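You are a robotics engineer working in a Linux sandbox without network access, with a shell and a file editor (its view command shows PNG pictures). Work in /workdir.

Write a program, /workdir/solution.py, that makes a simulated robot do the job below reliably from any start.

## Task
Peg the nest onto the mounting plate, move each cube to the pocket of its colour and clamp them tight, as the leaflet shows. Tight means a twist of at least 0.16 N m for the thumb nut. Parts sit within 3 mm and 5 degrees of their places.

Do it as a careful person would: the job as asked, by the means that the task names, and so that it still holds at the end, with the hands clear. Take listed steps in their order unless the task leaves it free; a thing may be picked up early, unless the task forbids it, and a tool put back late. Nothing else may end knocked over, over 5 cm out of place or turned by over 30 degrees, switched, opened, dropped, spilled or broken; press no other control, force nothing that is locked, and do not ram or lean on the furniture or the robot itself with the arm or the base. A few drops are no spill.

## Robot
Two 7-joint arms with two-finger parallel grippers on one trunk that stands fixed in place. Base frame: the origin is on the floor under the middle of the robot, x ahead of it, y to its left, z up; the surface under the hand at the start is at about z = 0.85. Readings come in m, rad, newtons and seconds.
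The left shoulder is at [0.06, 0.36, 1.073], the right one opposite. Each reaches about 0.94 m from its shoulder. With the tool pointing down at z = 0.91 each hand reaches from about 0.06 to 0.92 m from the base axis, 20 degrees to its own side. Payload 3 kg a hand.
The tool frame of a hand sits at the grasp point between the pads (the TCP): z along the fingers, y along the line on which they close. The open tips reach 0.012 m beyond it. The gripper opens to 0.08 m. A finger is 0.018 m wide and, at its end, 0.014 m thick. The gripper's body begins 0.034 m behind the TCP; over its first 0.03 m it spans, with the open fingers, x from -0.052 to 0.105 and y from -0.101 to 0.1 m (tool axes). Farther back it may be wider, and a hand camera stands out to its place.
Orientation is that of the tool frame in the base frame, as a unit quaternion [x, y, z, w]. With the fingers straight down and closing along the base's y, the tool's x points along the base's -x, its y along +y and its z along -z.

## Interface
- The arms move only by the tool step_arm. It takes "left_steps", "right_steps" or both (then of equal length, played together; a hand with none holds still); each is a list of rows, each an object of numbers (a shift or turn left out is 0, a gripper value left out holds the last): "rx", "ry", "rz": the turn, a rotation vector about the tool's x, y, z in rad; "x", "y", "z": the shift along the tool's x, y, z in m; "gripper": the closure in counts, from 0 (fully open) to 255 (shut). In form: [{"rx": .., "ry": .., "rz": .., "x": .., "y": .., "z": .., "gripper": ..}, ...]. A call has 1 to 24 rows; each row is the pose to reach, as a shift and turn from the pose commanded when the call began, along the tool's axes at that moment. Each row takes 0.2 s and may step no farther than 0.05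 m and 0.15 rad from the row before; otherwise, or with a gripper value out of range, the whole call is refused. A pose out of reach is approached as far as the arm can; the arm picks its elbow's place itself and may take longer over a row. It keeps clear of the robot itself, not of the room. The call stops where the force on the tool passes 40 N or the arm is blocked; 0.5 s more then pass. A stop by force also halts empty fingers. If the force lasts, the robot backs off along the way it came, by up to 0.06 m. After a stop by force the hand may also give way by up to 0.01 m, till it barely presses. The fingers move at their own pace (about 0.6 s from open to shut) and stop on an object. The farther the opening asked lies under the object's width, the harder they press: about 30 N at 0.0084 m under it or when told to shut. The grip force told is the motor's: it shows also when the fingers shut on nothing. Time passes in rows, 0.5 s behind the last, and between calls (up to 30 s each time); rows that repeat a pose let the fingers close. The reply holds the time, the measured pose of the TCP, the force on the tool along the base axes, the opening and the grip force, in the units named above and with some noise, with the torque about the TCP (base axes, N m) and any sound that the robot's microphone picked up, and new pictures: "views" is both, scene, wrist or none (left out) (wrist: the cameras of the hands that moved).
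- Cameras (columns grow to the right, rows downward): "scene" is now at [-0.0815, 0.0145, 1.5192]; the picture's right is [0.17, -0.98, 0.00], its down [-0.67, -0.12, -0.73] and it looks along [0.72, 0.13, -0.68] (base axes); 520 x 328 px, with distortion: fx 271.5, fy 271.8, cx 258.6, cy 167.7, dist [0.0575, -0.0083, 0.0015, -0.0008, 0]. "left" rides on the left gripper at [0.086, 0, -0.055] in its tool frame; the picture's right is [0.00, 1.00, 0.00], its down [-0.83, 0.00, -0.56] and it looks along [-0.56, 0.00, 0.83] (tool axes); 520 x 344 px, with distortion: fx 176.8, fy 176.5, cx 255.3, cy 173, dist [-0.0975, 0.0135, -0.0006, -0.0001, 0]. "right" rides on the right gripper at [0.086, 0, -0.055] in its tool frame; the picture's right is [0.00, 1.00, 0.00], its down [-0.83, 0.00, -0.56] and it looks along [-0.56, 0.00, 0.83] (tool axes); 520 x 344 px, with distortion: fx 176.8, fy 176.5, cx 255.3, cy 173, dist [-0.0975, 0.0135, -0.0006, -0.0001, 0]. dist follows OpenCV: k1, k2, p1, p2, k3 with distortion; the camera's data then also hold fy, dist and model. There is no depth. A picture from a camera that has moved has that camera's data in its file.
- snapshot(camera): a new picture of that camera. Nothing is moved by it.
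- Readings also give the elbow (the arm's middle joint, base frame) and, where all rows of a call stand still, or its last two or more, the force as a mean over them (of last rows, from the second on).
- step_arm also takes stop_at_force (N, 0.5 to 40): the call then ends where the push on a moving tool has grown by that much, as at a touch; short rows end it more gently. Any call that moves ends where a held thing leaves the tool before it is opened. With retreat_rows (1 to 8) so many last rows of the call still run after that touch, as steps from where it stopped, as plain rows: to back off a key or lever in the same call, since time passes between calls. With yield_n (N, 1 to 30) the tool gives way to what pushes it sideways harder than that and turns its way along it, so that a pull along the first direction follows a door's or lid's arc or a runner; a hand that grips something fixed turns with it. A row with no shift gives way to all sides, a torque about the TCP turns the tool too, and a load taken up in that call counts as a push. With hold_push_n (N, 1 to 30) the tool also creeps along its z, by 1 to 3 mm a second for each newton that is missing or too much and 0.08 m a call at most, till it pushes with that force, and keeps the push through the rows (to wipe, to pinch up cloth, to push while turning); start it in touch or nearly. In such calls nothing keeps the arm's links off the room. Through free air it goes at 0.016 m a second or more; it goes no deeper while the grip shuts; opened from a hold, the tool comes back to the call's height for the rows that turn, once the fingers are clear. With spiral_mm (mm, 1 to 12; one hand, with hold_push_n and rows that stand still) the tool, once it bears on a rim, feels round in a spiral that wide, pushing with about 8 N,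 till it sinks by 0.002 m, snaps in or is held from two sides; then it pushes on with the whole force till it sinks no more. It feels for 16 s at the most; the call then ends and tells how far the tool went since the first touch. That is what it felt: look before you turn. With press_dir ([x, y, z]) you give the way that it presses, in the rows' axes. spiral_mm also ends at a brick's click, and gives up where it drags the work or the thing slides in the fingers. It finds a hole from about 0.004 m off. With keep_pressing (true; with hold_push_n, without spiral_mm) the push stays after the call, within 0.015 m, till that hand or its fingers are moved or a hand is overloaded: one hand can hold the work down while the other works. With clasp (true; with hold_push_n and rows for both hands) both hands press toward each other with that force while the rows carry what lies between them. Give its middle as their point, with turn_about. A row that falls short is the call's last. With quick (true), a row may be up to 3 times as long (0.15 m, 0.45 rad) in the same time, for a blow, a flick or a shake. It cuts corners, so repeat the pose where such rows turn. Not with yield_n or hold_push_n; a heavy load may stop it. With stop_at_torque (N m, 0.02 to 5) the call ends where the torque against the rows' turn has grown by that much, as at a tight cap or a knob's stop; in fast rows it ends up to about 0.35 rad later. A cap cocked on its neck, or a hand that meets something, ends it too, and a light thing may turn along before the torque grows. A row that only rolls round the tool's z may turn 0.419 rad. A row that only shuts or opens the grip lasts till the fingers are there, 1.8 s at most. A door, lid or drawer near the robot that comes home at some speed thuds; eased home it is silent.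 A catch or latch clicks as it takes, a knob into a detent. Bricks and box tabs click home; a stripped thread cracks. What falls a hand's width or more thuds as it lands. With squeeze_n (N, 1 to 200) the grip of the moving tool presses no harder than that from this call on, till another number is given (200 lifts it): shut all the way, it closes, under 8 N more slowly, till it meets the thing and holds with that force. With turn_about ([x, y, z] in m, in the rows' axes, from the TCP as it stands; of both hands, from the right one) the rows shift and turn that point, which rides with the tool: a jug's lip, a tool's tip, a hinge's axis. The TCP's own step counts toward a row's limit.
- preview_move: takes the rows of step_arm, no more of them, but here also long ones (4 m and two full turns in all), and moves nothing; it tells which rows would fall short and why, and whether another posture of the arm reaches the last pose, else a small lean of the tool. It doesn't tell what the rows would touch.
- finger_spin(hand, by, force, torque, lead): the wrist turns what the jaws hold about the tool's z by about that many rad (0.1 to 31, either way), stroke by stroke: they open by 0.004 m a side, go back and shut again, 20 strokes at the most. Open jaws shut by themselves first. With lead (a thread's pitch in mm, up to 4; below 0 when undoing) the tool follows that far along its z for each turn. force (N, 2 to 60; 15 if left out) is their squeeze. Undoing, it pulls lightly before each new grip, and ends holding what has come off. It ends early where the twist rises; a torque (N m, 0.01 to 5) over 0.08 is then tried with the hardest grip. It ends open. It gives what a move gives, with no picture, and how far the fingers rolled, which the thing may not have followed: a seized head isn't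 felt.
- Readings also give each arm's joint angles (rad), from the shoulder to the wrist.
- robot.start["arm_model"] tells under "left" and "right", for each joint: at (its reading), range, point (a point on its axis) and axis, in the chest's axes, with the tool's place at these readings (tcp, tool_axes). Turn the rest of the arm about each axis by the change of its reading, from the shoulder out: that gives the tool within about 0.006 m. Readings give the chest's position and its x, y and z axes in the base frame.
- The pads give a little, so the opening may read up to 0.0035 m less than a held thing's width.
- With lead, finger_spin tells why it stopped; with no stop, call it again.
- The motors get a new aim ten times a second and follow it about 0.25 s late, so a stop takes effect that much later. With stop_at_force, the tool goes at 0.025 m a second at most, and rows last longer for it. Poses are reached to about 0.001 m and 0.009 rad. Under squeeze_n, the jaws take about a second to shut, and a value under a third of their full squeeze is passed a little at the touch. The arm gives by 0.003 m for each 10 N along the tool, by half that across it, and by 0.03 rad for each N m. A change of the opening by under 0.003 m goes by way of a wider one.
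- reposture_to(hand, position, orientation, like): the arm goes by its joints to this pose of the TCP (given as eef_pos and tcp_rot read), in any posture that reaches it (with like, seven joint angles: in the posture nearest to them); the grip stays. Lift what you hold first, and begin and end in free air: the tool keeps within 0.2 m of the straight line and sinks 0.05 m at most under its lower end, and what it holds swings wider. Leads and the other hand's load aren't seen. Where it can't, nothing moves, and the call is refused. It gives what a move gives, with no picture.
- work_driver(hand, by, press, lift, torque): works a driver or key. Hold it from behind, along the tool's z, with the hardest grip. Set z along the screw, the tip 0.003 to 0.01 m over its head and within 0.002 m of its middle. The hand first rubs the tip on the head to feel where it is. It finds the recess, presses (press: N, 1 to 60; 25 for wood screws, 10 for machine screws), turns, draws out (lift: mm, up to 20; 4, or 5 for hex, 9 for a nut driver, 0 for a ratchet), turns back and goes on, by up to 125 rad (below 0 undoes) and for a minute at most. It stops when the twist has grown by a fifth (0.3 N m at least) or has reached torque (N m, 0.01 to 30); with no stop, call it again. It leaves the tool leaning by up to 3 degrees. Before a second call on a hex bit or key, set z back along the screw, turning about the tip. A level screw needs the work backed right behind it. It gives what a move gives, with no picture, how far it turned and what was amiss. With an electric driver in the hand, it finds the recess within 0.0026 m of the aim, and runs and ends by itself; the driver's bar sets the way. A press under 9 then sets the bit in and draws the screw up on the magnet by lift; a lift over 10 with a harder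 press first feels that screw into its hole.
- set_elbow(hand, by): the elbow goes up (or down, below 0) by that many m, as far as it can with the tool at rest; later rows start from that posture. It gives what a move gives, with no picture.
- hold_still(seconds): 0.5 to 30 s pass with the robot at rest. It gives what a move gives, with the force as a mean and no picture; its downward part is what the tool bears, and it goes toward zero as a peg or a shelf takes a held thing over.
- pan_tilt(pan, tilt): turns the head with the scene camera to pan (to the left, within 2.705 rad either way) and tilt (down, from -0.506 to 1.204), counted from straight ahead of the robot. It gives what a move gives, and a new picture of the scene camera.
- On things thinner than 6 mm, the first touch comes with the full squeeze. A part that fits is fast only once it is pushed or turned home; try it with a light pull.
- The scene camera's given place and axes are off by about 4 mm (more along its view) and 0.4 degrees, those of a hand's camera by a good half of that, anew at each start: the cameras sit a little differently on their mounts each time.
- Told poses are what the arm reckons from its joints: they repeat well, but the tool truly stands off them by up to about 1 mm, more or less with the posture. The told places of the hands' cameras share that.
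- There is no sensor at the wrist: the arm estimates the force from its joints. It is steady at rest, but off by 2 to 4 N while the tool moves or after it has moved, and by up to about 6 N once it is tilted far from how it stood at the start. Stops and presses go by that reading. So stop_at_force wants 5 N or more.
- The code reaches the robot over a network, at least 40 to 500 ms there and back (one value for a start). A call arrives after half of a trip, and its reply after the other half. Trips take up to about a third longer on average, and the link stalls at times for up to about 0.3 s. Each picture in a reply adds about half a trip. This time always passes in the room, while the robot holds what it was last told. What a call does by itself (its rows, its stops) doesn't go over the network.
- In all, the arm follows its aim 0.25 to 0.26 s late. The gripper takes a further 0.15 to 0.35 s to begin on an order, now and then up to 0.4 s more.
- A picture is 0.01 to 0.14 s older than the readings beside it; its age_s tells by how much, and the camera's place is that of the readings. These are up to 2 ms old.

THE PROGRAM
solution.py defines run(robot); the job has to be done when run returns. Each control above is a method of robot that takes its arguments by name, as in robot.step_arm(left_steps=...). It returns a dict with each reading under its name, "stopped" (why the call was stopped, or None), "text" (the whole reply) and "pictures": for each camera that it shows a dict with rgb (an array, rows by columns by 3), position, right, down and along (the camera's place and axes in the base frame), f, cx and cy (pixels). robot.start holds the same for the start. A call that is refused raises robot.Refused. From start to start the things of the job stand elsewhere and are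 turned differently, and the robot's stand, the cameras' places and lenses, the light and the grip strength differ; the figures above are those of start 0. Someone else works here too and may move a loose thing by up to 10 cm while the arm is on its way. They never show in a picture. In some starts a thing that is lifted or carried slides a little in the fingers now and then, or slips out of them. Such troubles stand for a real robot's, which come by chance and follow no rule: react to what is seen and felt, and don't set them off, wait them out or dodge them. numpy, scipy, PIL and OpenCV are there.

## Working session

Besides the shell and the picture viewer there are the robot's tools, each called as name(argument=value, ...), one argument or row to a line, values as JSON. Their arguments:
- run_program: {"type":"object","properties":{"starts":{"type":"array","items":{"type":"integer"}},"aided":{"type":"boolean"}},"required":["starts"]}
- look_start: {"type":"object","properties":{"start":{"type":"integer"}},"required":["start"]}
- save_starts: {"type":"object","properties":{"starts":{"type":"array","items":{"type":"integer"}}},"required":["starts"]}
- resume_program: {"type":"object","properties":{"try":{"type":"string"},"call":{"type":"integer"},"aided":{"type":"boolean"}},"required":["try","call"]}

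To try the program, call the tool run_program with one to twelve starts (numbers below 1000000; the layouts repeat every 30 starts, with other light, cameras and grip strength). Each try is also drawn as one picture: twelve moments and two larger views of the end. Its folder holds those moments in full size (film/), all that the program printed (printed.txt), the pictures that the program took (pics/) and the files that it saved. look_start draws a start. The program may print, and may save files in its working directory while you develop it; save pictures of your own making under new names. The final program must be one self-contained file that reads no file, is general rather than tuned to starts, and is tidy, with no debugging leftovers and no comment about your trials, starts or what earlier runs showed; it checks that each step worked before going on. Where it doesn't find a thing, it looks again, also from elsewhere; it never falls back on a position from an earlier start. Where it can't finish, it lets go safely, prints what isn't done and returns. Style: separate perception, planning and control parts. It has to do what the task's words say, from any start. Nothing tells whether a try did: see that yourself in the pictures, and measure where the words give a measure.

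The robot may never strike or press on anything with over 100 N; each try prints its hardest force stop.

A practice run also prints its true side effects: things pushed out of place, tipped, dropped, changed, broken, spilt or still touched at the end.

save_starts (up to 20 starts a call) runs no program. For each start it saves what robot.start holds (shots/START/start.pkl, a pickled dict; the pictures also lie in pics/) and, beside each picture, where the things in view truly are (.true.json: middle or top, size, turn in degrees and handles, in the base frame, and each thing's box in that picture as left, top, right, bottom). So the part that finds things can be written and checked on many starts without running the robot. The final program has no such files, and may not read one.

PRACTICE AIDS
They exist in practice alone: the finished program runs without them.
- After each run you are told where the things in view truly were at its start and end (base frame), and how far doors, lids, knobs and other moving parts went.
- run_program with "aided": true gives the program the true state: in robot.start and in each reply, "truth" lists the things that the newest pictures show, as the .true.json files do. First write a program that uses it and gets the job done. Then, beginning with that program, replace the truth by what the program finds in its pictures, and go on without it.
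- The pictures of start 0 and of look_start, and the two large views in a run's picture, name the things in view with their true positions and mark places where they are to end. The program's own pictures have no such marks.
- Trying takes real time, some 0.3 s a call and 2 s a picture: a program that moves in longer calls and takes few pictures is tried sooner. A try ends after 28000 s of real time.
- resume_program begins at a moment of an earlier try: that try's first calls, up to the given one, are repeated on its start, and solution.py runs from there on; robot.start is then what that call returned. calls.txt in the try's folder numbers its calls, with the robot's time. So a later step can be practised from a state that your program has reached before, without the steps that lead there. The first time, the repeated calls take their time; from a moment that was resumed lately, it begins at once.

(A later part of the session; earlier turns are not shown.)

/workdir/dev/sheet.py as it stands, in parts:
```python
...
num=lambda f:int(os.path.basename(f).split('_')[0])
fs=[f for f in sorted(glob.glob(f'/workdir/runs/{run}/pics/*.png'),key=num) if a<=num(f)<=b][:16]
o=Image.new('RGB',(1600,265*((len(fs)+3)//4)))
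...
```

run_program(
  starts=[233,235,236,238,239,240,242,243,251,257,259,260],
)

```text
start 233: the program ran to its end; ended at 737 s after 222 calls; force stops 0; side effects: none; picture: runs/049_start233/film.png
truly, at the start (base frame, m): cube nest middle [0.734, 0.121, 0.906], turned -88.0 degrees; blue cube middle [0.922, -0.374, 0.875], turned 107.0 degrees; white cube middle [0.803, -0.154, 0.875], turned 136.0 degrees; red cube middle [0.812, -0.313, 0.875], turned -73.0 degrees; blue cube middle [0.922, -0.236, 0.875], turned -6.0 degrees; cross clamp middle [0.691, 0.331, 0.864], turned 28.0 degrees; thumb nut middle [0.605, 0.147, 0.858], turned -77.0 degrees; nest kit tray middle [0.71, 0.26, 0.857], turned -90.0 degrees; cube fixture leaflet middle [0.97, 0.04, 0.983], turned -90.0 degrees
truly, at the end (base frame, m): cube nest middle [0.665, -0.052, 0.907], turned -90.0 degrees; blue cube middle [0.7, -0.017, 0.896], turned 179.0 degrees; white cube middle [0.63, -0.086, 0.896], turned 90.0 degrees; red cube middle [0.699, -0.087, 0.896], turned -1.0 degrees; blue cube middle [0.631, -0.016, 0.896], turned -1.0 degrees; cross clamp middle [0.665, -0.051, 0.931], turned 44.0 degrees; thumb nut middle [0.665, -0.052, 0.949], turned -142.0 degrees
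truly, parts that move: feeder power switch turns from -12 (shut) to 12 (open) degrees: -12 at the start, -12 to -12 on the way, -12 at the end
The thumb nut bears a twist of 0.53 N m and stands 0.8 mm over the clamp, which is 0.9 degrees askew.
The fixture is built and clamped tight.

start 235: the program ran to its end; ended at 602 s after 208 calls; force stops 0; side effects: none; picture: runs/049_start235/film.png
truly, at the start (base frame, m): cube nest middle [0.556, 0.119, 0.905], turned -43.0 degrees; blue cube middle [0.746, -0.165, 0.875], turned -168.0 degrees; white cube middle [0.891, -0.452, 0.875], turned -170.0 degrees; red cube middle [0.674, -0.399, 0.875], turned -174.0 degrees; blue cube middle [0.784, -0.341, 0.875], turned 97.0 degrees; cross clamp middle [0.703, 0.324, 0.864], turned 117.0 degrees; thumb nut middle [0.741, 0.435, 0.862], turned 160.0 degrees; nest kit tray middle [0.71, 0.31, 0.857], turned -90.0 degrees; cube fixture leaflet middle [0.97, 0.09, 0.983], turned -90.0 degrees
truly, at the end (base frame, m): cube nest middle [0.665, -0.002, 0.907], turned -90.0 degrees; blue cube middle [0.7, 0.034, 0.896], turned 179.0 degrees; white cube middle [0.63, -0.036, 0.896], turned -90.0 degrees; red cube middle [0.7, -0.036, 0.896], turned -91.0 degrees; blue cube middle [0.63, 0.034, 0.896], turned -180.0 degrees; cross clamp middle [0.665, -0.001, 0.931], turned 134.0 degrees; thumb nut middle [0.665, -0.002, 0.949], turned 138.0 degrees; nest kit tray middle [0.71, 0.31, 0.857], turned -90.0 degrees
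truly, parts that move: feeder power switch turns from -12 (shut) to 12 (open) degrees: -12 at the start, -12 to -12 on the way, -12 at the end
Trying again: the nest is not where it was
The thumb nut bears a twist of 0.33 N m and stands 0.2 mm over the clamp, which is 0.9 degrees askew.
The fixture is built and clamped tight.

start 236: the program ran to its end; ended at 764 s after 239 calls; force stops 0; side effects: none; picture: runs/049_start236/film.png
truly, at the start (base frame, m): cube nest middle [0.72, 0.272, 0.906], turned 39.0 degrees; blue cube middle [0.958, -0.142, 0.875], turned -179.0 degrees; white cube middle [0.731, -0.13, 0.875], turned -91.0 degrees; red cube middle [0.686, -0.265, 0.875], turned 84.0 degrees; blue cube middle [0.59, -0.274, 0.875], turned 12.0 degrees; cross clamp middle [0.725, 0.465, 0.864], turned -48.0 degrees; thumb nut middle [0.559, 0.257, 0.858], turned -67.0 degrees; nest kit tray middle [0.71, 0.41, 0.857], turned -90.0 degrees
truly, at the end (base frame, m): cube nest middle [0.665, 0.099, 0.907], turned -90.0 degrees; blue cube middle [0.629, 0.134, 0.896], turned -90.0 degrees; white cube middle [0.629, 0.064, 0.896], turned -90.0 degrees; red cube middle [0.7, 0.063, 0.896], turned 89.0 degrees; blue cube middle [0.7, 0.133, 0.896], turned 0.0 degrees; cross clamp middle [0.664, 0.099, 0.931], turned -45.0 degrees; thumb nut middle [0.665, 0.099, 0.949], turned -81.0 degrees; nest kit tray middle [0.71, 0.41, 0.857], turned -90.0 degrees
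Trying again: the nest does not go in
Trying again: the blue cube does not go in
The thumb nut bears a twist of 0.50 N m and stands 0.2 mm over the clamp, which is 1.0 degrees askew.
The fixture is built and clamped tight.

start 238: the program ran to its end; ended at 674 s after 200 calls; force stops 0; side effects: none; picture: runs/049_start238/film.png
truly, at the start (base frame, m): cube nest middle [0.667, 0.031, 0.906], turned 164.0 degrees; blue cube middle [0.832, -0.39, 0.875], turned -93.0 degrees; white cube middle [0.758, -0.508, 0.875], turned 169.0 degrees; red cube middle [0.552, -0.588, 0.875], turned -85.0 degrees; blue cube middle [0.652, -0.291, 0.875], turned 83.0 degrees; cross clamp middle [0.675, 0.215, 0.864], turned -48.0 degrees; thumb nut middle [0.5, 0.214, 0.858], turned -161.0 degrees
truly, at the end (base frame, m): cube nest middle [0.615, -0.151, 0.907], turned -90.0 degrees; blue cube middle [0.581, -0.116, 0.896], turned -90.0 degrees; white cube middle [0.58, -0.186, 0.896], turned -90.0 degrees; red cube middle [0.65, -0.186, 0.896], turned 0.0 degrees; blue cube middle [0.65, -0.116, 0.896], turned 90.0 degrees; cross clamp middle [0.615, -0.151, 0.931], turned -45.0 degrees; thumb nut middle [0.615, -0.151, 0.949], turned 175.0 degrees
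truly, parts that move: feeder power switch turns from -12 (shut) to 12 (open) degrees: -12 at the start, -12 to -12 on the way, -12 at the end; hopper lid turns from 0 (shut) to 110 (open) degrees: -0 at the start, -0 to -0 on the way, -0 at the end
The thumb nut bears a twist of 0.38 N m and stands 0.1 mm over the clamp, which is 0.1 degrees askew.
The fixture is built and clamped tight.

start 239: the program ran to its end; ended at 742 s after 258 calls; force stops 0; side effects: none; picture: runs/049_start239/film.png
truly, at the start (base frame, m): cube nest middle [0.774, 0.183, 0.906], turned 79.0 degrees; blue cube middle [0.759, -0.351, 0.875], turned 58.0 degrees; white cube middle [0.796, -0.227, 0.875], turned 84.0 degrees; red cube middle [0.904, -0.439, 0.875], turned 74.0 degrees; blue cube middle [0.579, -0.182, 0.875], turned 36.0 degrees; cross clamp middle [0.725, 0.365, 0.864], turned -48.0 degrees; thumb nut middle [0.562, 0.174, 0.858], turned -40.0 degrees; nest kit tray middle [0.71, 0.31, 0.857], turned -90.0 degrees
truly, at the end (base frame, m): cube nest middle [0.665, -0.001, 0.907], turned -90.0 degrees; blue cube middle [0.7, 0.034, 0.896], turned 90.0 degrees; white cube middle [0.63, -0.035, 0.896], turned 90.0 degrees; red cube middle [0.7, -0.036, 0.896], turned 90.0 degrees; blue cube middle [0.631, 0.034, 0.896], turned 90.0 degrees; cross clamp middle [0.665, -0.001, 0.931], turned -45.0 degrees; thumb nut middle [0.665, -0.001, 0.949], turned -53.0 degrees; nest kit tray middle [0.71, 0.31, 0.857], turned -90.0 degrees
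The thumb nut bears a twist of 0.35 N m and stands 3.6 mm over the clamp, which is 0.9 degrees askew.
The thumb nut bears a twist of 0.28 N m and stands -0.0 mm over the clamp, which is 0.0 degrees askew.
The fixture is built and clamped tight.

start 240: the program ran to its end; ended at 704 s after 220 calls; force stops 0; side effects: none; picture: runs/049_start240/film.png
truly, at the start (base frame, m): cube nest middle [0.546, 0.229, 0.903], turned 113.0 degrees; blue cube middle [0.814, -0.188, 0.875], turned 103.0 degrees; white cube middle [0.551, -0.079, 0.875], turned 18.0 degrees; red cube middle [0.894, -0.217, 0.875], turned 49.0 degrees; blue cube middle [0.777, -0.086, 0.875], turned 16.0 degrees; cross clamp middle [0.715, 0.46, 0.864], turned 19.0 degrees; thumb nut middle [0.606, 0.356, 0.858], turned -117.0 degrees; nest kit tray middle [0.71, 0.36, 0.857], turned -90.0 degrees
truly, at the end (base frame, m): cube nest middle [0.665, 0.049, 0.907], turned -90.0 degrees; blue cube middle [0.63, 0.084, 0.896], turned 179.0 degrees; white cube middle [0.63, 0.014, 0.896], turned 0.0 degrees; red cube middle [0.7, 0.014, 0.896], turned 89.0 degrees; blue cube middle [0.7, 0.083, 0.896], turned -1.0 degrees; cross clamp middle [0.665, 0.049, 0.931], turned 44.0 degrees; thumb nut middle [0.665, 0.049, 0.949], turned -153.0 degrees; nest kit tray middle [0.71, 0.36, 0.857], turned -90.0 degrees
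truly, parts that move: feeder power switch turns from -12 (shut) to 12 (open) degrees: -12 at the start, -12 to -12 on the way, -12 at the end; hopper lid turns from 0 (shut) to 110 (open) degrees: -0 at the start, -0 to -0 on the way, -0 at the end
Trying again: the left hand did not arrive (stopped in row 8 (left hand): the held thing left the tool; the commanded pose is now the measured one)
The thumb nut bears a twist of 0.31 N m and stands 0.3 mm over the clamp, which is 1.1 degrees askew.
The fixture is built and clamped tight.

start 242: the program ran to its end; ended at 636 s after 218 calls; force stops 0; side effects: none; picture: runs/049_start242/film.png
truly, at the start (base frame, m): cube nest middle [0.776, 0.297, 0.906], turned 94.0 degrees; blue cube middle [0.689, -0.191, 0.875], turned -21.0 degrees; white cube middle [0.833, -0.276, 0.875], turned 26.0 degrees; red cube middle [0.924, -0.267, 0.875], turned 120.0 degrees; blue cube middle [0.572, -0.221, 0.875], turned -130.0 degrees; cross clamp middle [0.725, 0.465, 0.864], turned -48.0 degrees; thumb nut middle [0.584, 0.389, 0.858], turned 126.0 degrees; nest kit tray middle [0.71, 0.41, 0.857], turned -90.0 degrees; cube fixture leaflet middle [0.97, 0.19, 0.983], turned -90.0 degrees
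truly, at the end (base frame, m): cube nest middle [0.665, 0.099, 0.907], turned -90.0 degrees; blue cube middle [0.63, 0.134, 0.896], turned -1.0 degrees; white cube middle [0.629, 0.064, 0.896], turned 90.0 degrees; red cube middle [0.699, 0.063, 0.896], turned 180.0 degrees; blue cube middle [0.7, 0.133, 0.896], turned -91.0 degrees; cross clamp middle [0.665, 0.099, 0.931], turned -46.0 degrees; thumb nut middle [0.665, 0.099, 0.949], turned 78.0 degrees; nest kit tray middle [0.71, 0.41, 0.857], turned -90.0 degrees
Trying again: the fingers did not close on the thumb nut as they should
Trying again: the thumb nut is not where it was
The thumb nut bears a twist of 0.49 N m and stands 0.6 mm over the clamp, which is 1.0 degrees askew.
The fixture is built and clamped tight.

start 243: the program ran to its end; ended at 659 s after 225 calls; force stops 0; side effects: none; picture: runs/049_start243/film.png
truly, at the start (base frame, m): cube nest middle [0.55, 0.183, 0.901], turned 3.0 degrees; blue cube middle [0.726, -0.392, 0.875], turned 177.0 degrees; white cube middle [0.951, -0.354, 0.875], turned -16.0 degrees; red cube middle [0.739, -0.236, 0.875], turned -106.0 degrees; blue cube middle [0.542, -0.395, 0.875], turned -72.0 degrees; cross clamp middle [0.725, 0.315, 0.864], turned -48.0 degrees; thumb nut middle [0.581, 0.341, 0.858], turned 80.0 degrees; nest kit tray middle [0.71, 0.26, 0.857], turned -90.0 degrees; cube fixture leaflet middle [0.97, 0.04, 0.983], turned -90.0 degrees; feeder power switch middle [1.02, 0.309, 0.964], turned to -12.0 degrees (shut -12.0, open 12.0)
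truly, at the end (base frame, m): cube nest middle [0.665, -0.051, 0.907], turned -90.0 degrees; blue cube middle [0.631, -0.016, 0.896], turned 180.0 degrees; white cube middle [0.63, -0.086, 0.896], turned 0.0 degrees; red cube middle [0.699, -0.087, 0.896], turned -91.0 degrees; blue cube middle [0.701, -0.016, 0.896], turned -1.0 degrees; cross clamp middle [0.665, -0.051, 0.931], turned -46.0 degrees; thumb nut middle [0.665, -0.051, 0.949], turned 40.0 degrees
truly, parts that move: feeder power switch turns from -12 (shut) to 12 (open) degrees: -12 at the start, -12 to -12 on the way, -12 at the end
Trying again: the left hand did not arrive (stopped in row 7 (left hand): the held thing left the tool; the commanded pose is now the measured one)
The thumb nut bears a twist of 0.51 N m and stands 0.1 mm over the clamp, which is 1.9 degrees askew.
The fixture is built and clamped tight.

start 251: the program ran to its end; ended at 635 s after 215 calls; force stops 0; side effects: none; picture: runs/049_start251/film.png
truly, at the start (base frame, m): cube nest middle [0.71, 0.123, 0.905], turned -90.0 degrees; blue cube middle [0.927, -0.378, 0.875], turned 165.0 degrees; white cube middle [0.665, -0.347, 0.875], turned 30.0 degrees; red cube middle [0.806, -0.233, 0.875], turned 108.0 degrees; blue cube middle [0.629, -0.557, 0.875], turned -25.0 degrees; cross clamp middle [0.734, 0.288, 0.864], turned -42.0 degrees; thumb nut middle [0.559, 0.238, 0.858], turned 174.0 degrees; nest kit tray middle [0.71, 0.21, 0.857], turned -90.0 degrees
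truly, at the end (base frame, m): cube nest middle [0.665, -0.102, 0.907], turned -90.0 degrees; blue cube middle [0.63, -0.066, 0.896], turned -90.0 degrees; white cube middle [0.63, -0.136, 0.896], turned 90.0 degrees; red cube middle [0.7, -0.137, 0.896], turned 180.0 degrees; blue cube middle [0.7, -0.066, 0.896], turned 0.0 degrees; cross clamp middle [0.665, -0.101, 0.931], turned -45.0 degrees; thumb nut middle [0.665, -0.102, 0.949], turned 173.0 degrees
truly, parts that move: feeder power switch turns from -12 (shut) to 12 (open) degrees: -12 at the start, -12 to -12 on the way, -12 at the end
The thumb nut bears a twist of 0.62 N m and stands 1.1 mm over the clamp, which is 0.4 degrees askew.
The fixture is built and clamped tight.

start 257: the program ran to its end; ended at 649 s after 225 calls; force stops 0; side effects: none; picture: runs/049_start257/film.png
truly, at the start (base frame, m): cube nest middle [0.61, 0.052, 0.906], turned 93.0 degrees; blue cube middle [0.889, -0.313, 0.875], turned 156.0 degrees; white cube middle [0.881, -0.427, 0.875], turned -32.0 degrees; red cube middle [0.709, -0.269, 0.875], turned 143.0 degrees; blue cube middle [0.764, -0.421, 0.875], turned 124.0 degrees; cross clamp middle [0.688, 0.311, 0.864], turned 106.0 degrees; thumb nut middle [0.559, 0.194, 0.858], turned 87.0 degrees; nest kit tray middle [0.71, 0.21, 0.857], turned -90.0 degrees
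truly, at the end (base frame, m): cube nest middle [0.665, -0.102, 0.907], turned -90.0 degrees; blue cube middle [0.63, -0.066, 0.896], turned 179.0 degrees; white cube middle [0.63, -0.135, 0.896], turned 0.0 degrees; red cube middle [0.699, -0.136, 0.896], turned 179.0 degrees; blue cube middle [0.7, -0.067, 0.896], turned 180.0 degrees; cross clamp middle [0.665, -0.101, 0.931], turned 134.0 degrees; thumb nut middle [0.665, -0.102, 0.949], turned 75.0 degrees
truly, parts that move: feeder power switch turns from -12 (shut) to 12 (open) degrees: -12 at the start, -12 to -12 on the way, -12 at the end
The thumb nut bears a twist of 0.50 N m and stands -0.4 mm over the clamp, which is 0.5 degrees askew.
The fixture is built and clamped tight.

start 259: the program ran to its end; ended at 671 s after 244 calls; force stops 0; side effects: none; picture: runs/049_start259/film.png
truly, at the start (base frame, m): cube nest middle [0.806, 0.117, 0.906], turned -118.0 degrees; blue cube middle [0.906, -0.312, 0.875], turned -27.0 degrees; white cube middle [0.742, -0.184, 0.875], turned -82.0 degrees; red cube middle [0.985, -0.394, 0.875], turned 22.0 degrees; blue cube middle [0.598, -0.447, 0.875], turned 72.0 degrees; cross clamp middle [0.775, 0.315, 0.864], turned -48.0 degrees; thumb nut middle [0.674, 0.52, 0.857], turned 94.0 degrees; nest kit tray middle [0.76, 0.26, 0.857], turned -90.0 degrees
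truly, at the end (base frame, m): cube nest middle [0.715, -0.051, 0.907], turned -90.0 degrees; blue cube middle [0.68, -0.015, 0.896], turned 0.0 degrees; white cube middle [0.68, -0.085, 0.896], turned -90.0 degrees; red cube middle [0.75, -0.087, 0.896], turned 90.0 degrees; blue cube middle [0.75, -0.016, 0.896], turned 90.0 degrees; cross clamp middle [0.714, -0.051, 0.931], turned -45.0 degrees; thumb nut middle [0.715, -0.051, 0.949], turned 25.0 degrees
truly, parts that move: feeder power switch turns from -12 (shut) to 12 (open) degrees: -12 at the start, -12 to -12 on the way, -12 at the end; hopper lid turns from 0 (shut) to 110 (open) degrees: -0 at the start, -0 to -0 on the way, -0 at the end
Trying again: the left hand did not arrive (stopped in row 8 (left hand): the held thing left the tool; the commanded pose is now the measured one)
The thumb nut bears a twist of 0.45 N m and stands -0.7 mm over the clamp, which is 1.1 degrees askew.
The fixture is built and clamped tight.

start 260: the program ran to its end; ended at 638 s after 209 calls; force stops 0; side effects: none; picture: runs/049_start260/film.png
truly, at the start (base frame, m): cube nest middle [0.611, 0.209, 0.906], turned 102.0 degrees; blue cube middle [0.983, -0.315, 0.875], turned -89.0 degrees; white cube middle [0.815, -0.283, 0.875], turned -12.0 degrees; red cube middle [0.647, -0.283, 0.875], turned -75.0 degrees; blue cube middle [0.542, -0.316, 0.875], turned -97.0 degrees; cross clamp middle [0.675, 0.415, 0.864], turned -48.0 degrees; thumb nut middle [0.456, 0.389, 0.858], turned 128.0 degrees; nest kit tray middle [0.66, 0.36, 0.857], turned -90.0 degrees
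truly, at the end (base frame, m): cube nest middle [0.615, 0.049, 0.907], turned -90.0 degrees; blue cube middle [0.58, 0.084, 0.896], turned -90.0 degrees; white cube middle [0.58, 0.014, 0.896], turned 0.0 degrees; red cube middle [0.649, 0.014, 0.896], turned -1.0 degrees; blue cube middle [0.65, 0.083, 0.896], turned -91.0 degrees; cross clamp middle [0.614, 0.049, 0.931], turned -45.0 degrees; thumb nut middle [0.615, 0.049, 0.949], turned -80.0 degrees; nest kit tray middle [0.66, 0.36, 0.857], turned -90.0 degrees
truly, parts that move: feeder power switch turns from -12 (shut) to 12 (open) degrees: -12 at the start, -12 to -12 on the way, -12 at the end; emergency stop button slides from 0 (shut) to 5 (open) mm: 0 at the start, 0 to 0 on the way, 0 at the end
The thumb nut bears a twist of 0.33 N m and stands 1.5 mm over the clamp, which is 0.7 degrees askew.
The fixture is built and clamped tight.
```

```bash
cd /workdir && python3 - <<'E'
import cv2,glob,numpy as np
tiles=[]
for d in sorted(glob.glob('runs/049_start*')):
    f=sorted(glob.glob(d+'/pics/*.png'))[-1]
    im=cv2.imread(f); h,w=im.shape[:2]
    im=cv2.resize(im[40:280,120:400],(400,343),interpolation=cv2.INTER_CUBIC)
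    cv2.putText(im,d[-3:],(5,20),0,0.7,(0,255,255),2); tiles.append(im)
cv2.imwrite('tmp/ends_049.png',np.vstack([np.hstack(tiles[i:i+4]) for i in (0,4,8)]))
E
cmp solution.py runs/049_start233/solution.py && echo same
```

```text
same
```

View /workdir/tmp/ends_049.png

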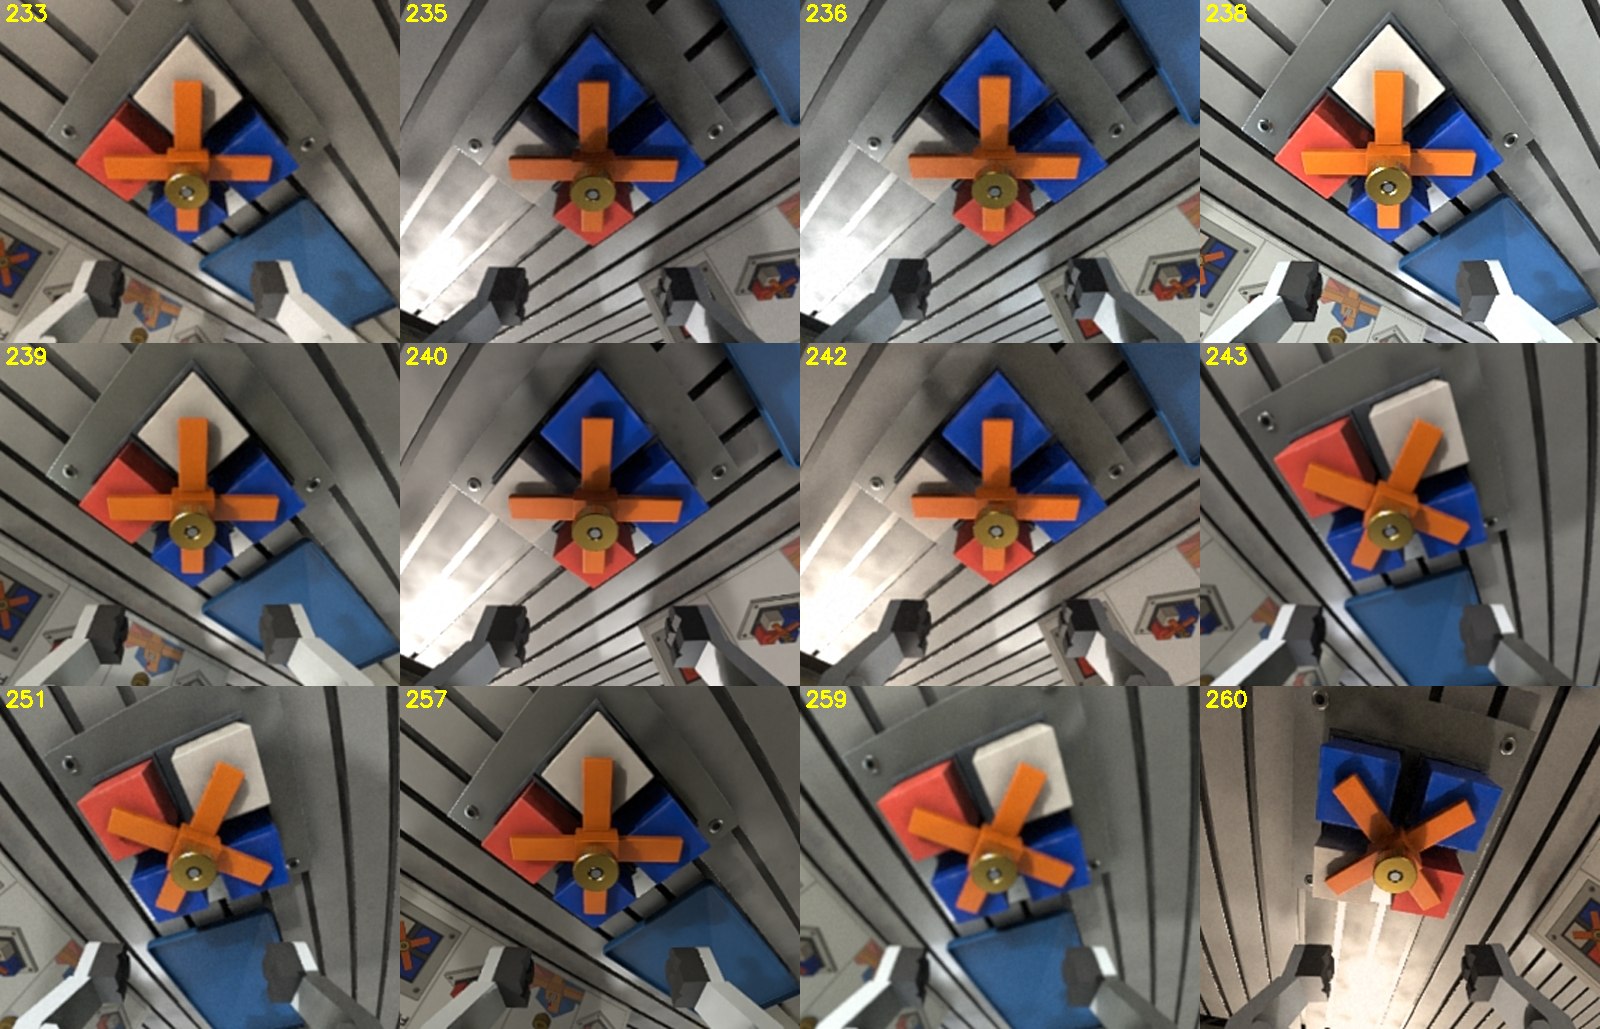

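View /workdir/runs/049_start236/film.png

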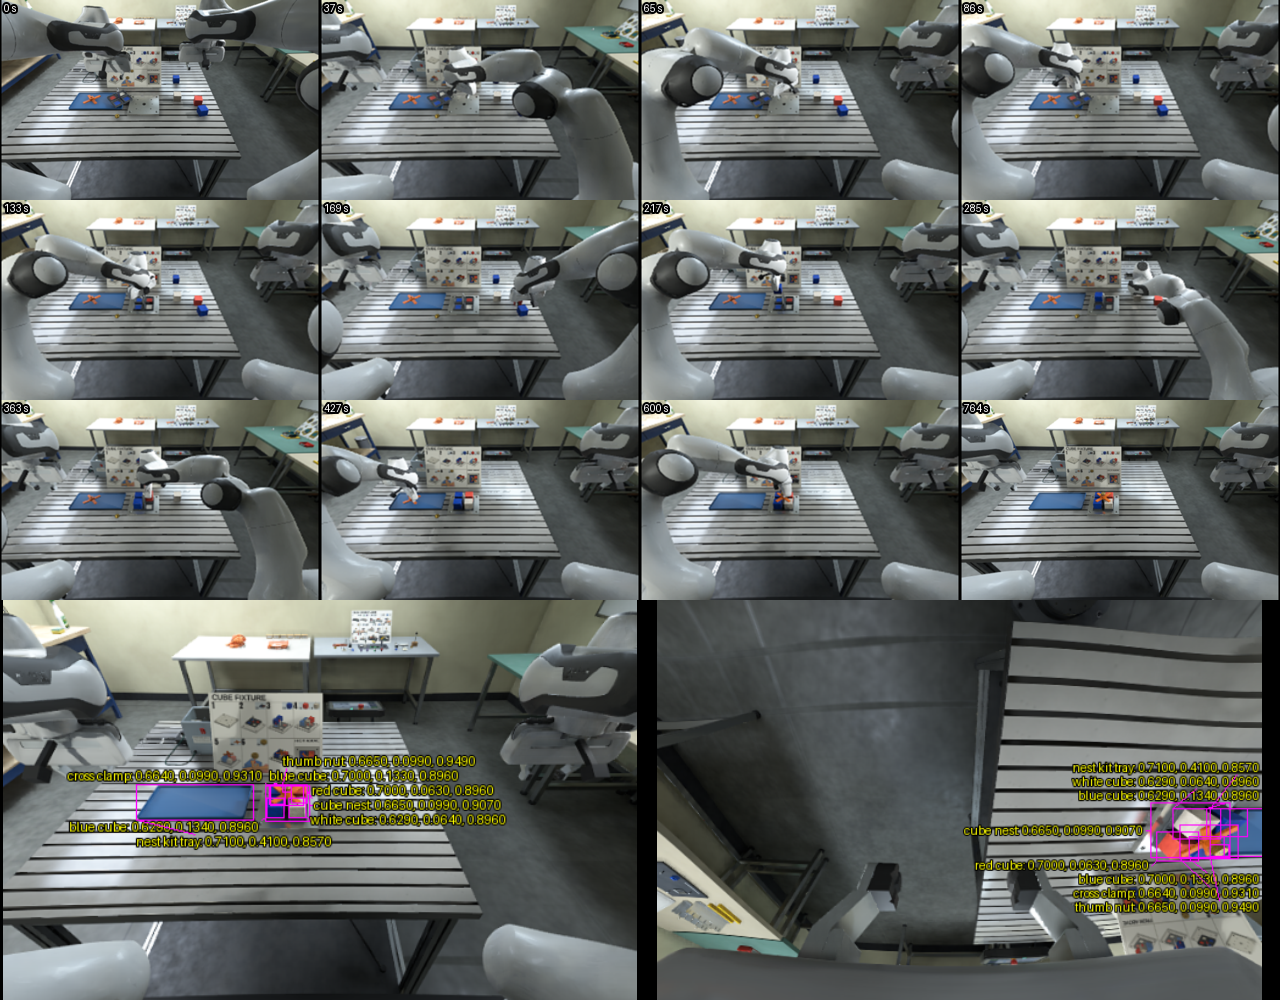

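run_program(
  starts=[1021,1052,1083,1114,1145,1176,1207,1238,1269,1300,1331,1362],
)

```text
start 1021: the program ran to its end; ended at 628 s after 211 calls; force stops 0; side effects: none; picture: runs/050_start1021/film.png
truly, at the start (base frame, m): cube nest middle [0.65, 0.217, 0.906], turned -162.0 degrees; blue cube middle [0.725, -0.27, 0.875], turned -178.0 degrees; white cube middle [0.84, -0.263, 0.875], turned -107.0 degrees; red cube middle [0.681, -0.135, 0.875], turned -66.0 degrees; blue cube middle [0.885, -0.375, 0.875], turned -40.0 degrees; cross clamp middle [0.675, 0.415, 0.864], turned -48.0 degrees; thumb nut middle [0.534, 0.542, 0.858], turned 147.0 degrees; nest kit tray middle [0.66, 0.361, 0.857], turned -90.0 degrees; feeder power switch middle [0.97, 0.409, 0.964], turned to -12.0 degrees (shut -12.0, open 12.0); cube fixture leaflet middle [0.92, 0.14, 0.983], turned -90.0 degrees
truly, at the end (base frame, m): cube nest middle [0.615, 0.049, 0.907], turned -90.0 degrees; blue cube middle [0.65, 0.084, 0.896], turned 179.0 degrees; white cube middle [0.579, 0.015, 0.896], turned -90.0 degrees; red cube middle [0.649, 0.013, 0.896], turned -1.0 degrees; blue cube middle [0.579, 0.085, 0.896], turned 0.0 degrees; cross clamp middle [0.614, 0.049, 0.931], turned -46.0 degrees; thumb nut middle [0.615, 0.049, 0.949], turned 122.0 degrees; nest kit tray middle [0.66, 0.361, 0.857], turned -90.0 degrees
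truly, parts that move: feeder power switch turns from -12 (shut) to 12 (open) degrees: -12 at the start, -12 to -12 on the way, -12 at the end
The thumb nut bears a twist of 0.49 N m and stands 0.8 mm over the clamp, which is 0.9 degrees askew.
The fixture is built and clamped tight.

start 1052: the program ran to its end; ended at 605 s after 210 calls; force stops 0; side effects: none; picture: runs/050_start1052/film.png
truly, at the start (base frame, m): cube nest middle [0.776, 0.296, 0.906], turned 94.0 degrees; blue cube middle [0.689, -0.191, 0.875], turned -21.0 degrees; white cube middle [0.833, -0.276, 0.875], turned 26.0 degrees; red cube middle [0.924, -0.267, 0.875], turned 120.0 degrees; blue cube middle [0.572, -0.221, 0.875], turned -130.0 degrees; cross clamp middle [0.725, 0.465, 0.864], turned -48.0 degrees; thumb nut middle [0.584, 0.389, 0.858], turned 126.0 degrees; nest kit tray middle [0.71, 0.41, 0.857], turned -90.0 degrees
truly, at the end (base frame, m): cube nest middle [0.665, 0.098, 0.907], turned -90.0 degrees; blue cube middle [0.63, 0.134, 0.896], turned 0.0 degrees; white cube middle [0.63, 0.064, 0.896], turned 90.0 degrees; red cube middle [0.699, 0.063, 0.896], turned 179.0 degrees; blue cube middle [0.7, 0.133, 0.896], turned -90.0 degrees; cross clamp middle [0.664, 0.099, 0.931], turned -46.0 degrees; thumb nut middle [0.665, 0.098, 0.949], turned 98.0 degrees; nest kit tray middle [0.71, 0.41, 0.857], turned -90.0 degrees
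The thumb nut bears a twist of 0.67 N m and stands -0.4 mm over the clamp, which is 0.9 degrees askew.
The fixture is built and clamped tight.

start 1083: the program ran to its end; ended at 661 s after 210 calls; force stops 0; side effects: none; picture: runs/050_start1083/film.png
truly, at the start (base frame, m): cube nest middle [0.55, 0.183, 0.901], turned 3.0 degrees; blue cube middle [0.726, -0.392, 0.875], turned 177.0 degrees; white cube middle [0.951, -0.354, 0.875], turned -16.0 degrees; red cube middle [0.739, -0.236, 0.875], turned -106.0 degrees; blue cube middle [0.542, -0.395, 0.875], turned -72.0 degrees; cross clamp middle [0.725, 0.315, 0.864], turned -48.0 degrees; thumb nut middle [0.581, 0.341, 0.858], turned 80.0 degrees; nest kit tray middle [0.71, 0.26, 0.857], turned -90.0 degrees; cube fixture leaflet middle [0.97, 0.04, 0.983], turned -90.0 degrees
truly, at the end (base frame, m): cube nest middle [0.665, -0.051, 0.907], turned -90.0 degrees; blue cube middle [0.631, -0.015, 0.896], turned -91.0 degrees; white cube middle [0.629, -0.085, 0.896], turned -1.0 degrees; red cube middle [0.699, -0.086, 0.896], turned -90.0 degrees; blue cube middle [0.7, -0.016, 0.896], turned -1.0 degrees; cross clamp middle [0.665, -0.051, 0.931], turned -46.0 degrees; thumb nut middle [0.665, -0.051, 0.949], turned 37.0 degrees
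The thumb nut bears a twist of 0.28 N m and stands 1.0 mm over the clamp, which is 0.9 degrees askew.
The fixture is built and clamped tight.

start 1114: the program ran to its end; ended at 590 s after 191 calls; force stops 0; side effects: none; picture: runs/050_start1114/film.png
truly, at the start (base frame, m): cube nest middle [0.621, 0.237, 0.906], turned 7.0 degrees; blue cube middle [0.73, -0.288, 0.875], turned 16.0 degrees; white cube middle [0.817, -0.197, 0.875], turned -59.0 degrees; red cube middle [0.535, -0.277, 0.875], turned 7.0 degrees; blue cube middle [0.814, -0.38, 0.875], turned -63.0 degrees; cross clamp middle [0.675, 0.415, 0.864], turned -48.0 degrees; thumb nut middle [0.804, 0.386, 0.858], turned 73.0 degrees; nest kit tray middle [0.66, 0.359, 0.857], turned -90.0 degrees; cube fixture leaflet middle [0.92, 0.14, 0.983], turned -90.0 degrees; feeder power switch middle [0.971, 0.408, 0.964], turned to -12.0 degrees (shut -12.0, open 12.0)
truly, at the end (base frame, m): cube nest middle [0.615, 0.048, 0.907], turned -90.0 degrees; blue cube middle [0.581, 0.084, 0.896], turned 89.0 degrees; white cube middle [0.579, 0.014, 0.896], turned -1.0 degrees; red cube middle [0.649, 0.013, 0.896], turned -1.0 degrees; blue cube middle [0.65, 0.083, 0.896], turned -1.0 degrees; cross clamp middle [0.614, 0.048, 0.931], turned -47.0 degrees; thumb nut middle [0.615, 0.048, 0.949], turned 4.0 degrees; nest kit tray middle [0.66, 0.359, 0.857], turned -90.0 degrees
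truly, parts that move: feeder power switch turns from -12 (shut) to 12 (open) degrees: -12 at the start, -12 to -12 on the way, -12 at the end
The thumb nut bears a twist of 0.34 N m and stands -0.6 mm over the clamp, which is 2.1 degrees askew.
The fixture is built and clamped tight.

start 1145: the program ran to its end; ended at 605 s after 204 calls; force stops 0; side effects: none; picture: runs/050_start1145/film.png
truly, at the start (base frame, m): cube nest middle [0.66, 0.273, 0.905], turned -90.0 degrees; blue cube middle [0.85, -0.351, 0.875], turned 56.0 degrees; white cube middle [0.908, -0.192, 0.875], turned -83.0 degrees; red cube middle [0.778, -0.142, 0.875], turned 107.0 degrees; blue cube middle [0.579, -0.11, 0.875], turned -50.0 degrees; cross clamp middle [0.675, 0.415, 0.864], turned -48.0 degrees; thumb nut middle [0.643, 0.174, 0.858], turned -177.0 degrees; nest kit tray middle [0.66, 0.36, 0.857], turned -90.0 degrees; cube fixture leaflet middle [0.92, 0.14, 0.983], turned -90.0 degrees
truly, at the end (base frame, m): cube nest middle [0.615, 0.048, 0.907], turned -90.0 degrees; blue cube middle [0.58, 0.084, 0.896], turned 89.0 degrees; white cube middle [0.58, 0.014, 0.896], turned -91.0 degrees; red cube middle [0.65, 0.013, 0.896], turned 179.0 degrees; blue cube middle [0.65, 0.084, 0.896], turned 0.0 degrees; cross clamp middle [0.615, 0.049, 0.931], turned -46.0 degrees; thumb nut middle [0.615, 0.048, 0.949], turned -144.0 degrees; nest kit tray middle [0.66, 0.36, 0.857], turned -90.0 degrees
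truly, parts that move: feeder power switch turns from -12 (shut) to 12 (open) degrees: -12 at the start, -12 to -12 on the way, -12 at the end
The thumb nut bears a twist of 0.34 N m and stands 0.5 mm over the clamp, which is 1.2 degrees askew.
The fixture is built and clamped tight.

start 1176: the program ran to its end; ended at 647 s after 215 calls; force stops 0; side effects: none; picture: runs/050_start1176/film.png
truly, at the start (base frame, m): cube nest middle [0.609, 0.235, 0.906], turned -158.0 degrees; blue cube middle [0.793, -0.258, 0.875], turned 154.0 degrees; white cube middle [0.97, -0.251, 0.875], turned 156.0 degrees; red cube middle [0.635, -0.225, 0.875], turned -156.0 degrees; blue cube middle [0.528, -0.38, 0.875], turned 15.0 degrees; cross clamp middle [0.656, 0.477, 0.864], turned -47.0 degrees; thumb nut middle [0.81, 0.391, 0.858], turned 123.0 degrees; nest kit tray middle [0.66, 0.36, 0.857], turned -90.0 degrees
truly, at the end (base frame, m): cube nest middle [0.615, 0.049, 0.907], turned -90.0 degrees; blue cube middle [0.65, 0.084, 0.896], turned 179.0 degrees; white cube middle [0.58, 0.015, 0.896], turned 179.0 degrees; red cube middle [0.649, 0.014, 0.896], turned -90.0 degrees; blue cube middle [0.58, 0.085, 0.896], turned 90.0 degrees; cross clamp middle [0.615, 0.049, 0.931], turned -46.0 degrees; thumb nut middle [0.615, 0.049, 0.949], turned 84.0 degrees; nest kit tray middle [0.66, 0.36, 0.857], turned -90.0 degrees
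truly, parts that move: feeder power switch turns from -12 (shut) to 12 (open) degrees: -12 at the start, -12 to -12 on the way, -12 at the end; emergency stop button slides from 0 (shut) to 5 (open) mm: 0 at the start, 0 to 0 on the way, 0 at the end
The thumb nut bears a twist of 0.35 N m and stands 0.6 mm over the clamp, which is 1.5 degrees askew.
The fixture is built and clamped tight.

start 1207: the program ran to its end; ended at 2973 s after 850 calls; force stops 0; side effects: none; picture: runs/050_start1207/film.png
truly, at the start (base frame, m): cube nest middle [0.541, -0.006, 0.906], turned -72.0 degrees; blue cube middle [0.809, -0.399, 0.875], turned 23.0 degrees; white cube middle [0.944, -0.352, 0.875], turned -77.0 degrees; red cube middle [0.564, -0.484, 0.875], turned -145.0 degrees; blue cube middle [0.837, -0.314, 0.875], turned 84.0 degrees; cross clamp middle [0.607, 0.379, 0.86], turned -43.0 degrees; thumb nut middle [0.526, 0.193, 0.858], turned -130.0 degrees; nest kit tray middle [0.66, 0.16, 0.857], turned -90.0 degrees
truly, at the end (base frame, m): cube nest middle [0.614, -0.151, 0.907], turned -90.0 degrees; blue cube middle [0.65, -0.116, 0.896], turned 89.0 degrees; white cube middle [0.58, -0.185, 0.896], turned 0.0 degrees; red cube middle [0.649, -0.186, 0.896], turned -90.0 degrees; blue cube middle [0.58, -0.116, 0.896], turned 91.0 degrees; cross clamp middle [0.614, -0.15, 0.931], turned -45.0 degrees; thumb nut middle [0.616, -0.096, 0.892], turned -56.0 degrees
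truly, parts that move: feeder power switch turns from -12 (shut) to 12 (open) degrees: -12 at the start, -12 to -12 on the way, -12 at the end; emergency stop button slides from 0 (shut) to 5 (open) mm: 0 at the start, 0 to 0 on the way, 0 at the end
Trying again: the red cube does not go in
Trying again: the fingers did not close on the thumb nut as they should
Trying again: the thumb nut is not where it was
Trying again: there is no way to take the thumb nut
Trying again: there is no way to take the thumb nut
Trying again: there is no way to take the thumb nut
Trying again: there is no way to take the thumb nut
Trying again: there is no way to take the thumb nut
Trying again: there is no way to take the thumb nut
Trying again: there is no way to take the thumb nut
Trying again: there is no way to take the thumb nut
Trying again: there is no way to take the thumb nut
Trying again: there is no way to take the thumb nut
Giving up: too many moves
Not done: the thumb nut is not in place; the thumb nut is not tight.

start 1238: the program ran to its end; ended at 574 s after 198 calls; force stops 0; side effects: none; picture: runs/050_start1238/film.png
truly, at the start (base frame, m): cube nest middle [0.567, 0.13, 0.905], turned 162.0 degrees; blue cube middle [0.759, -0.269, 0.875], turned 129.0 degrees; white cube middle [0.523, -0.466, 0.875], turned 126.0 degrees; red cube middle [0.555, -0.237, 0.875], turned 148.0 degrees; blue cube middle [0.77, -0.484, 0.875], turned -53.0 degrees; cross clamp middle [0.675, 0.315, 0.864], turned -48.0 degrees; thumb nut middle [0.515, 0.258, 0.858], turned -74.0 degrees; nest kit tray middle [0.66, 0.26, 0.857], turned -90.0 degrees; cube fixture leaflet middle [0.92, 0.04, 0.983], turned -90.0 degrees
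truly, at the end (base frame, m): cube nest middle [0.615, -0.052, 0.907], turned -90.0 degrees; blue cube middle [0.58, -0.016, 0.896], turned 179.0 degrees; white cube middle [0.58, -0.086, 0.896], turned 180.0 degrees; red cube middle [0.65, -0.086, 0.896], turned 180.0 degrees; blue cube middle [0.651, -0.016, 0.896], turned -1.0 degrees; cross clamp middle [0.615, -0.051, 0.931], turned -45.0 degrees; thumb nut middle [0.615, -0.052, 0.949], turned -115.0 degrees; nest kit tray middle [0.66, 0.26, 0.857], turned -90.0 degrees
truly, parts that move: feeder power switch turns from -12 (shut) to 12 (open) degrees: -12 at the start, -12 to -12 on the way, -12 at the end; hopper lid turns from 0 (shut) to 110 (open) degrees: -0 at the start, -0 to -0 on the way, -0 at the end
The thumb nut bears a twist of 0.46 N m and stands 1.3 mm over the clamp, which is 0.3 degrees askew.
The fixture is built and clamped tight.

start 1269: the program ran to its end; ended at 615 s after 195 calls; force stops 0; side effects: none; picture: runs/050_start1269/film.png
truly, at the start (base frame, m): cube nest middle [0.725, 0.167, 0.906], turned 18.0 degrees; blue cube middle [0.641, -0.275, 0.875], turned 154.0 degrees; white cube middle [0.756, -0.352, 0.875], turned -132.0 degrees; red cube middle [0.789, -0.174, 0.875], turned 100.0 degrees; blue cube middle [0.547, -0.346, 0.875], turned -109.0 degrees; cross clamp middle [0.675, 0.365, 0.864], turned -48.0 degrees; thumb nut middle [0.541, 0.223, 0.858], turned -58.0 degrees; nest kit tray middle [0.66, 0.31, 0.857], turned -90.0 degrees
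truly, at the end (base frame, m): cube nest middle [0.615, -0.001, 0.907], turned -90.0 degrees; blue cube middle [0.65, 0.033, 0.896], turned 179.0 degrees; white cube middle [0.58, -0.036, 0.896], turned -91.0 degrees; red cube middle [0.649, -0.037, 0.896], turned 179.0 degrees; blue cube middle [0.58, 0.034, 0.896], turned -91.0 degrees; cross clamp middle [0.615, -0.001, 0.931], turned -46.0 degrees; thumb nut middle [0.615, -0.001, 0.949], turned -103.0 degrees; nest kit tray middle [0.66, 0.31, 0.857], turned -90.0 degrees
truly, parts that move: feeder power switch turns from -12 (shut) to 12 (open) degrees: -12 at the start, -12 to -12 on the way, -12 at the end; hopper lid turns from 0 (shut) to 110 (open) degrees: -0 at the start, -0 to -0 on the way, -0 at the end
The thumb nut bears a twist of 0.59 N m and stands 0.3 mm over the clamp, which is 1.1 degrees askew.
The fixture is built and clamped tight.

start 1300: the program ran to its end; ended at 622 s after 207 calls; force stops 0; side effects: none; picture: runs/050_start1300/film.png
truly, at the start (base frame, m): cube nest middle [0.659, 0.239, 0.905], turned -90.0 degrees; blue cube middle [0.77, -0.177, 0.875], turned 96.0 degrees; white cube middle [0.52, -0.319, 0.875], turned 102.0 degrees; red cube middle [0.884, -0.19, 0.875], turned 173.0 degrees; blue cube middle [0.555, -0.135, 0.875], turned -116.0 degrees; cross clamp middle [0.673, 0.381, 0.864], turned -48.0 degrees; thumb nut middle [0.536, 0.398, 0.858], turned -42.0 degrees; nest kit tray middle [0.659, 0.326, 0.857], turned -90.0 degrees; cube fixture leaflet middle [0.92, 0.09, 0.983], turned -90.0 degrees; feeder power switch middle [0.97, 0.359, 0.964], turned to -12.0 degrees (shut -12.0, open 12.0); hopper lid middle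 [1.053, 0.379, 0.998], turned to -0.0 degrees (shut 0.0, open 110.0)
truly, at the end (base frame, m): cube nest middle [0.615, -0.001, 0.907], turned -90.0 degrees; blue cube middle [0.58, 0.035, 0.896], turned 89.0 degrees; white cube middle [0.58, -0.035, 0.896], turned 180.0 degrees; red cube middle [0.649, -0.036, 0.896], turned 179.0 degrees; blue cube middle [0.65, 0.034, 0.896], turned -91.0 degrees; cross clamp middle [0.615, -0.001, 0.931], turned -46.0 degrees; thumb nut middle [0.615, -0.001, 0.949], turned -91.0 degrees; nest kit tray middle [0.659, 0.326, 0.857], turned -90.0 degrees
truly, parts that move: feeder power switch turns from -12 (shut) to 12 (open) degrees: -12 at the start, -12 to -12 on the way, -12 at the end; hopper lid turns from 0 (shut) to 110 (open) degrees: -0 at the start, -0 to -0 on the way, -0 at the end
The thumb nut bears a twist of 0.65 N m and stands 0.4 mm over the clamp, which is 1.0 degrees askew.
The fixture is built and clamped tight.

start 1331: the program ran to its end; ended at 648 s after 211 calls; force stops 0; side effects: none; picture: runs/050_start1331/film.png
truly, at the start (base frame, m): cube nest middle [0.71, 0.123, 0.905], turned -90.0 degrees; blue cube middle [0.927, -0.378, 0.875], turned 165.0 degrees; white cube middle [0.665, -0.346, 0.875], turned 30.0 degrees; red cube middle [0.806, -0.232, 0.875], turned 108.0 degrees; blue cube middle [0.629, -0.557, 0.875], turned -25.0 degrees; cross clamp middle [0.734, 0.288, 0.864], turned -42.0 degrees; thumb nut middle [0.559, 0.238, 0.858], turned 174.0 degrees; nest kit tray middle [0.71, 0.21, 0.857], turned -90.0 degrees
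truly, at the end (base frame, m): cube nest middle [0.665, -0.101, 0.907], turned -90.0 degrees; blue cube middle [0.631, -0.065, 0.896], turned -90.0 degrees; white cube middle [0.63, -0.136, 0.896], turned 90.0 degrees; red cube middle [0.7, -0.136, 0.896], turned 179.0 degrees; blue cube middle [0.701, -0.066, 0.896], turned -1.0 degrees; cross clamp middle [0.665, -0.102, 0.931], turned -45.0 degrees; thumb nut middle [0.665, -0.101, 0.949], turned 157.0 degrees
truly, parts that move: feeder power switch turns from -12 (shut) to 12 (open) degrees: -12 at the start, -12 to -12 on the way, -12 at the end
The thumb nut bears a twist of 0.58 N m and stands 0.4 mm over the clamp, which is 0.5 degrees askew.
The fixture is built and clamped tight.

start 1362: the program ran to its end; ended at 754 s after 282 calls; force stops 0; side effects: none; picture: runs/050_start1362/film.png
truly, at the start (base frame, m): cube nest middle [0.66, 0.173, 0.905], turned -90.0 degrees; blue cube middle [0.692, -0.303, 0.875], turned 90.0 degrees; white cube middle [0.961, -0.436, 0.875], turned 81.0 degrees; red cube middle [0.776, -0.501, 0.875], turned -70.0 degrees; blue cube middle [0.84, -0.221, 0.875], turned 4.0 degrees; cross clamp middle [0.675, 0.315, 0.864], turned -48.0 degrees; thumb nut middle [0.544, 0.165, 0.858], turned 55.0 degrees; nest kit tray middle [0.66, 0.26, 0.857], turned -90.0 degrees
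truly, at the end (base frame, m): cube nest middle [0.615, -0.051, 0.907], turned -90.0 degrees; blue cube middle [0.651, -0.016, 0.896], turned 89.0 degrees; white cube middle [0.579, -0.086, 0.896], turned 90.0 degrees; red cube middle [0.65, -0.086, 0.896], turned -1.0 degrees; blue cube middle [0.58, -0.015, 0.896], turned 0.0 degrees; cross clamp middle [0.615, -0.051, 0.931], turned -46.0 degrees; thumb nut middle [0.615, -0.051, 0.949], turned 2.0 degrees; nest kit tray middle [0.66, 0.26, 0.857], turned -90.0 degrees
truly, parts that move: feeder power switch turns from -12 (shut) to 12 (open) degrees: -12 at the start, -12 to -12 on the way, -12 at the end; hopper lid turns from 0 (shut) to 110 (open) degrees: -0 at the start, -0 to -0 on the way, -0 at the end; emergency stop button slides from 0 (shut) to 5 (open) mm: 0 at the start, 0 to 0 on the way, 0 at the end
Trying again: the left hand did not arrive (stopped in row 7 (left hand): the held thing left the tool; the commanded pose is now the measured one)
Trying again: the left hand did not arrive (stopped in row 9 (left hand): the held thing left the tool; the commanded pose is now the measured one)
Trying again: the left hand did not arrive (stopped in row 12 (left hand): the held thing left the tool; the commanded pose is now the measured one)
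Trying again: the cross clamp does not go in
The thumb nut bears a twist of 0.32 N m and stands -0.2 mm over the clamp, which is 1.8 degrees askew.
The fixture is built and clamped tight.
```

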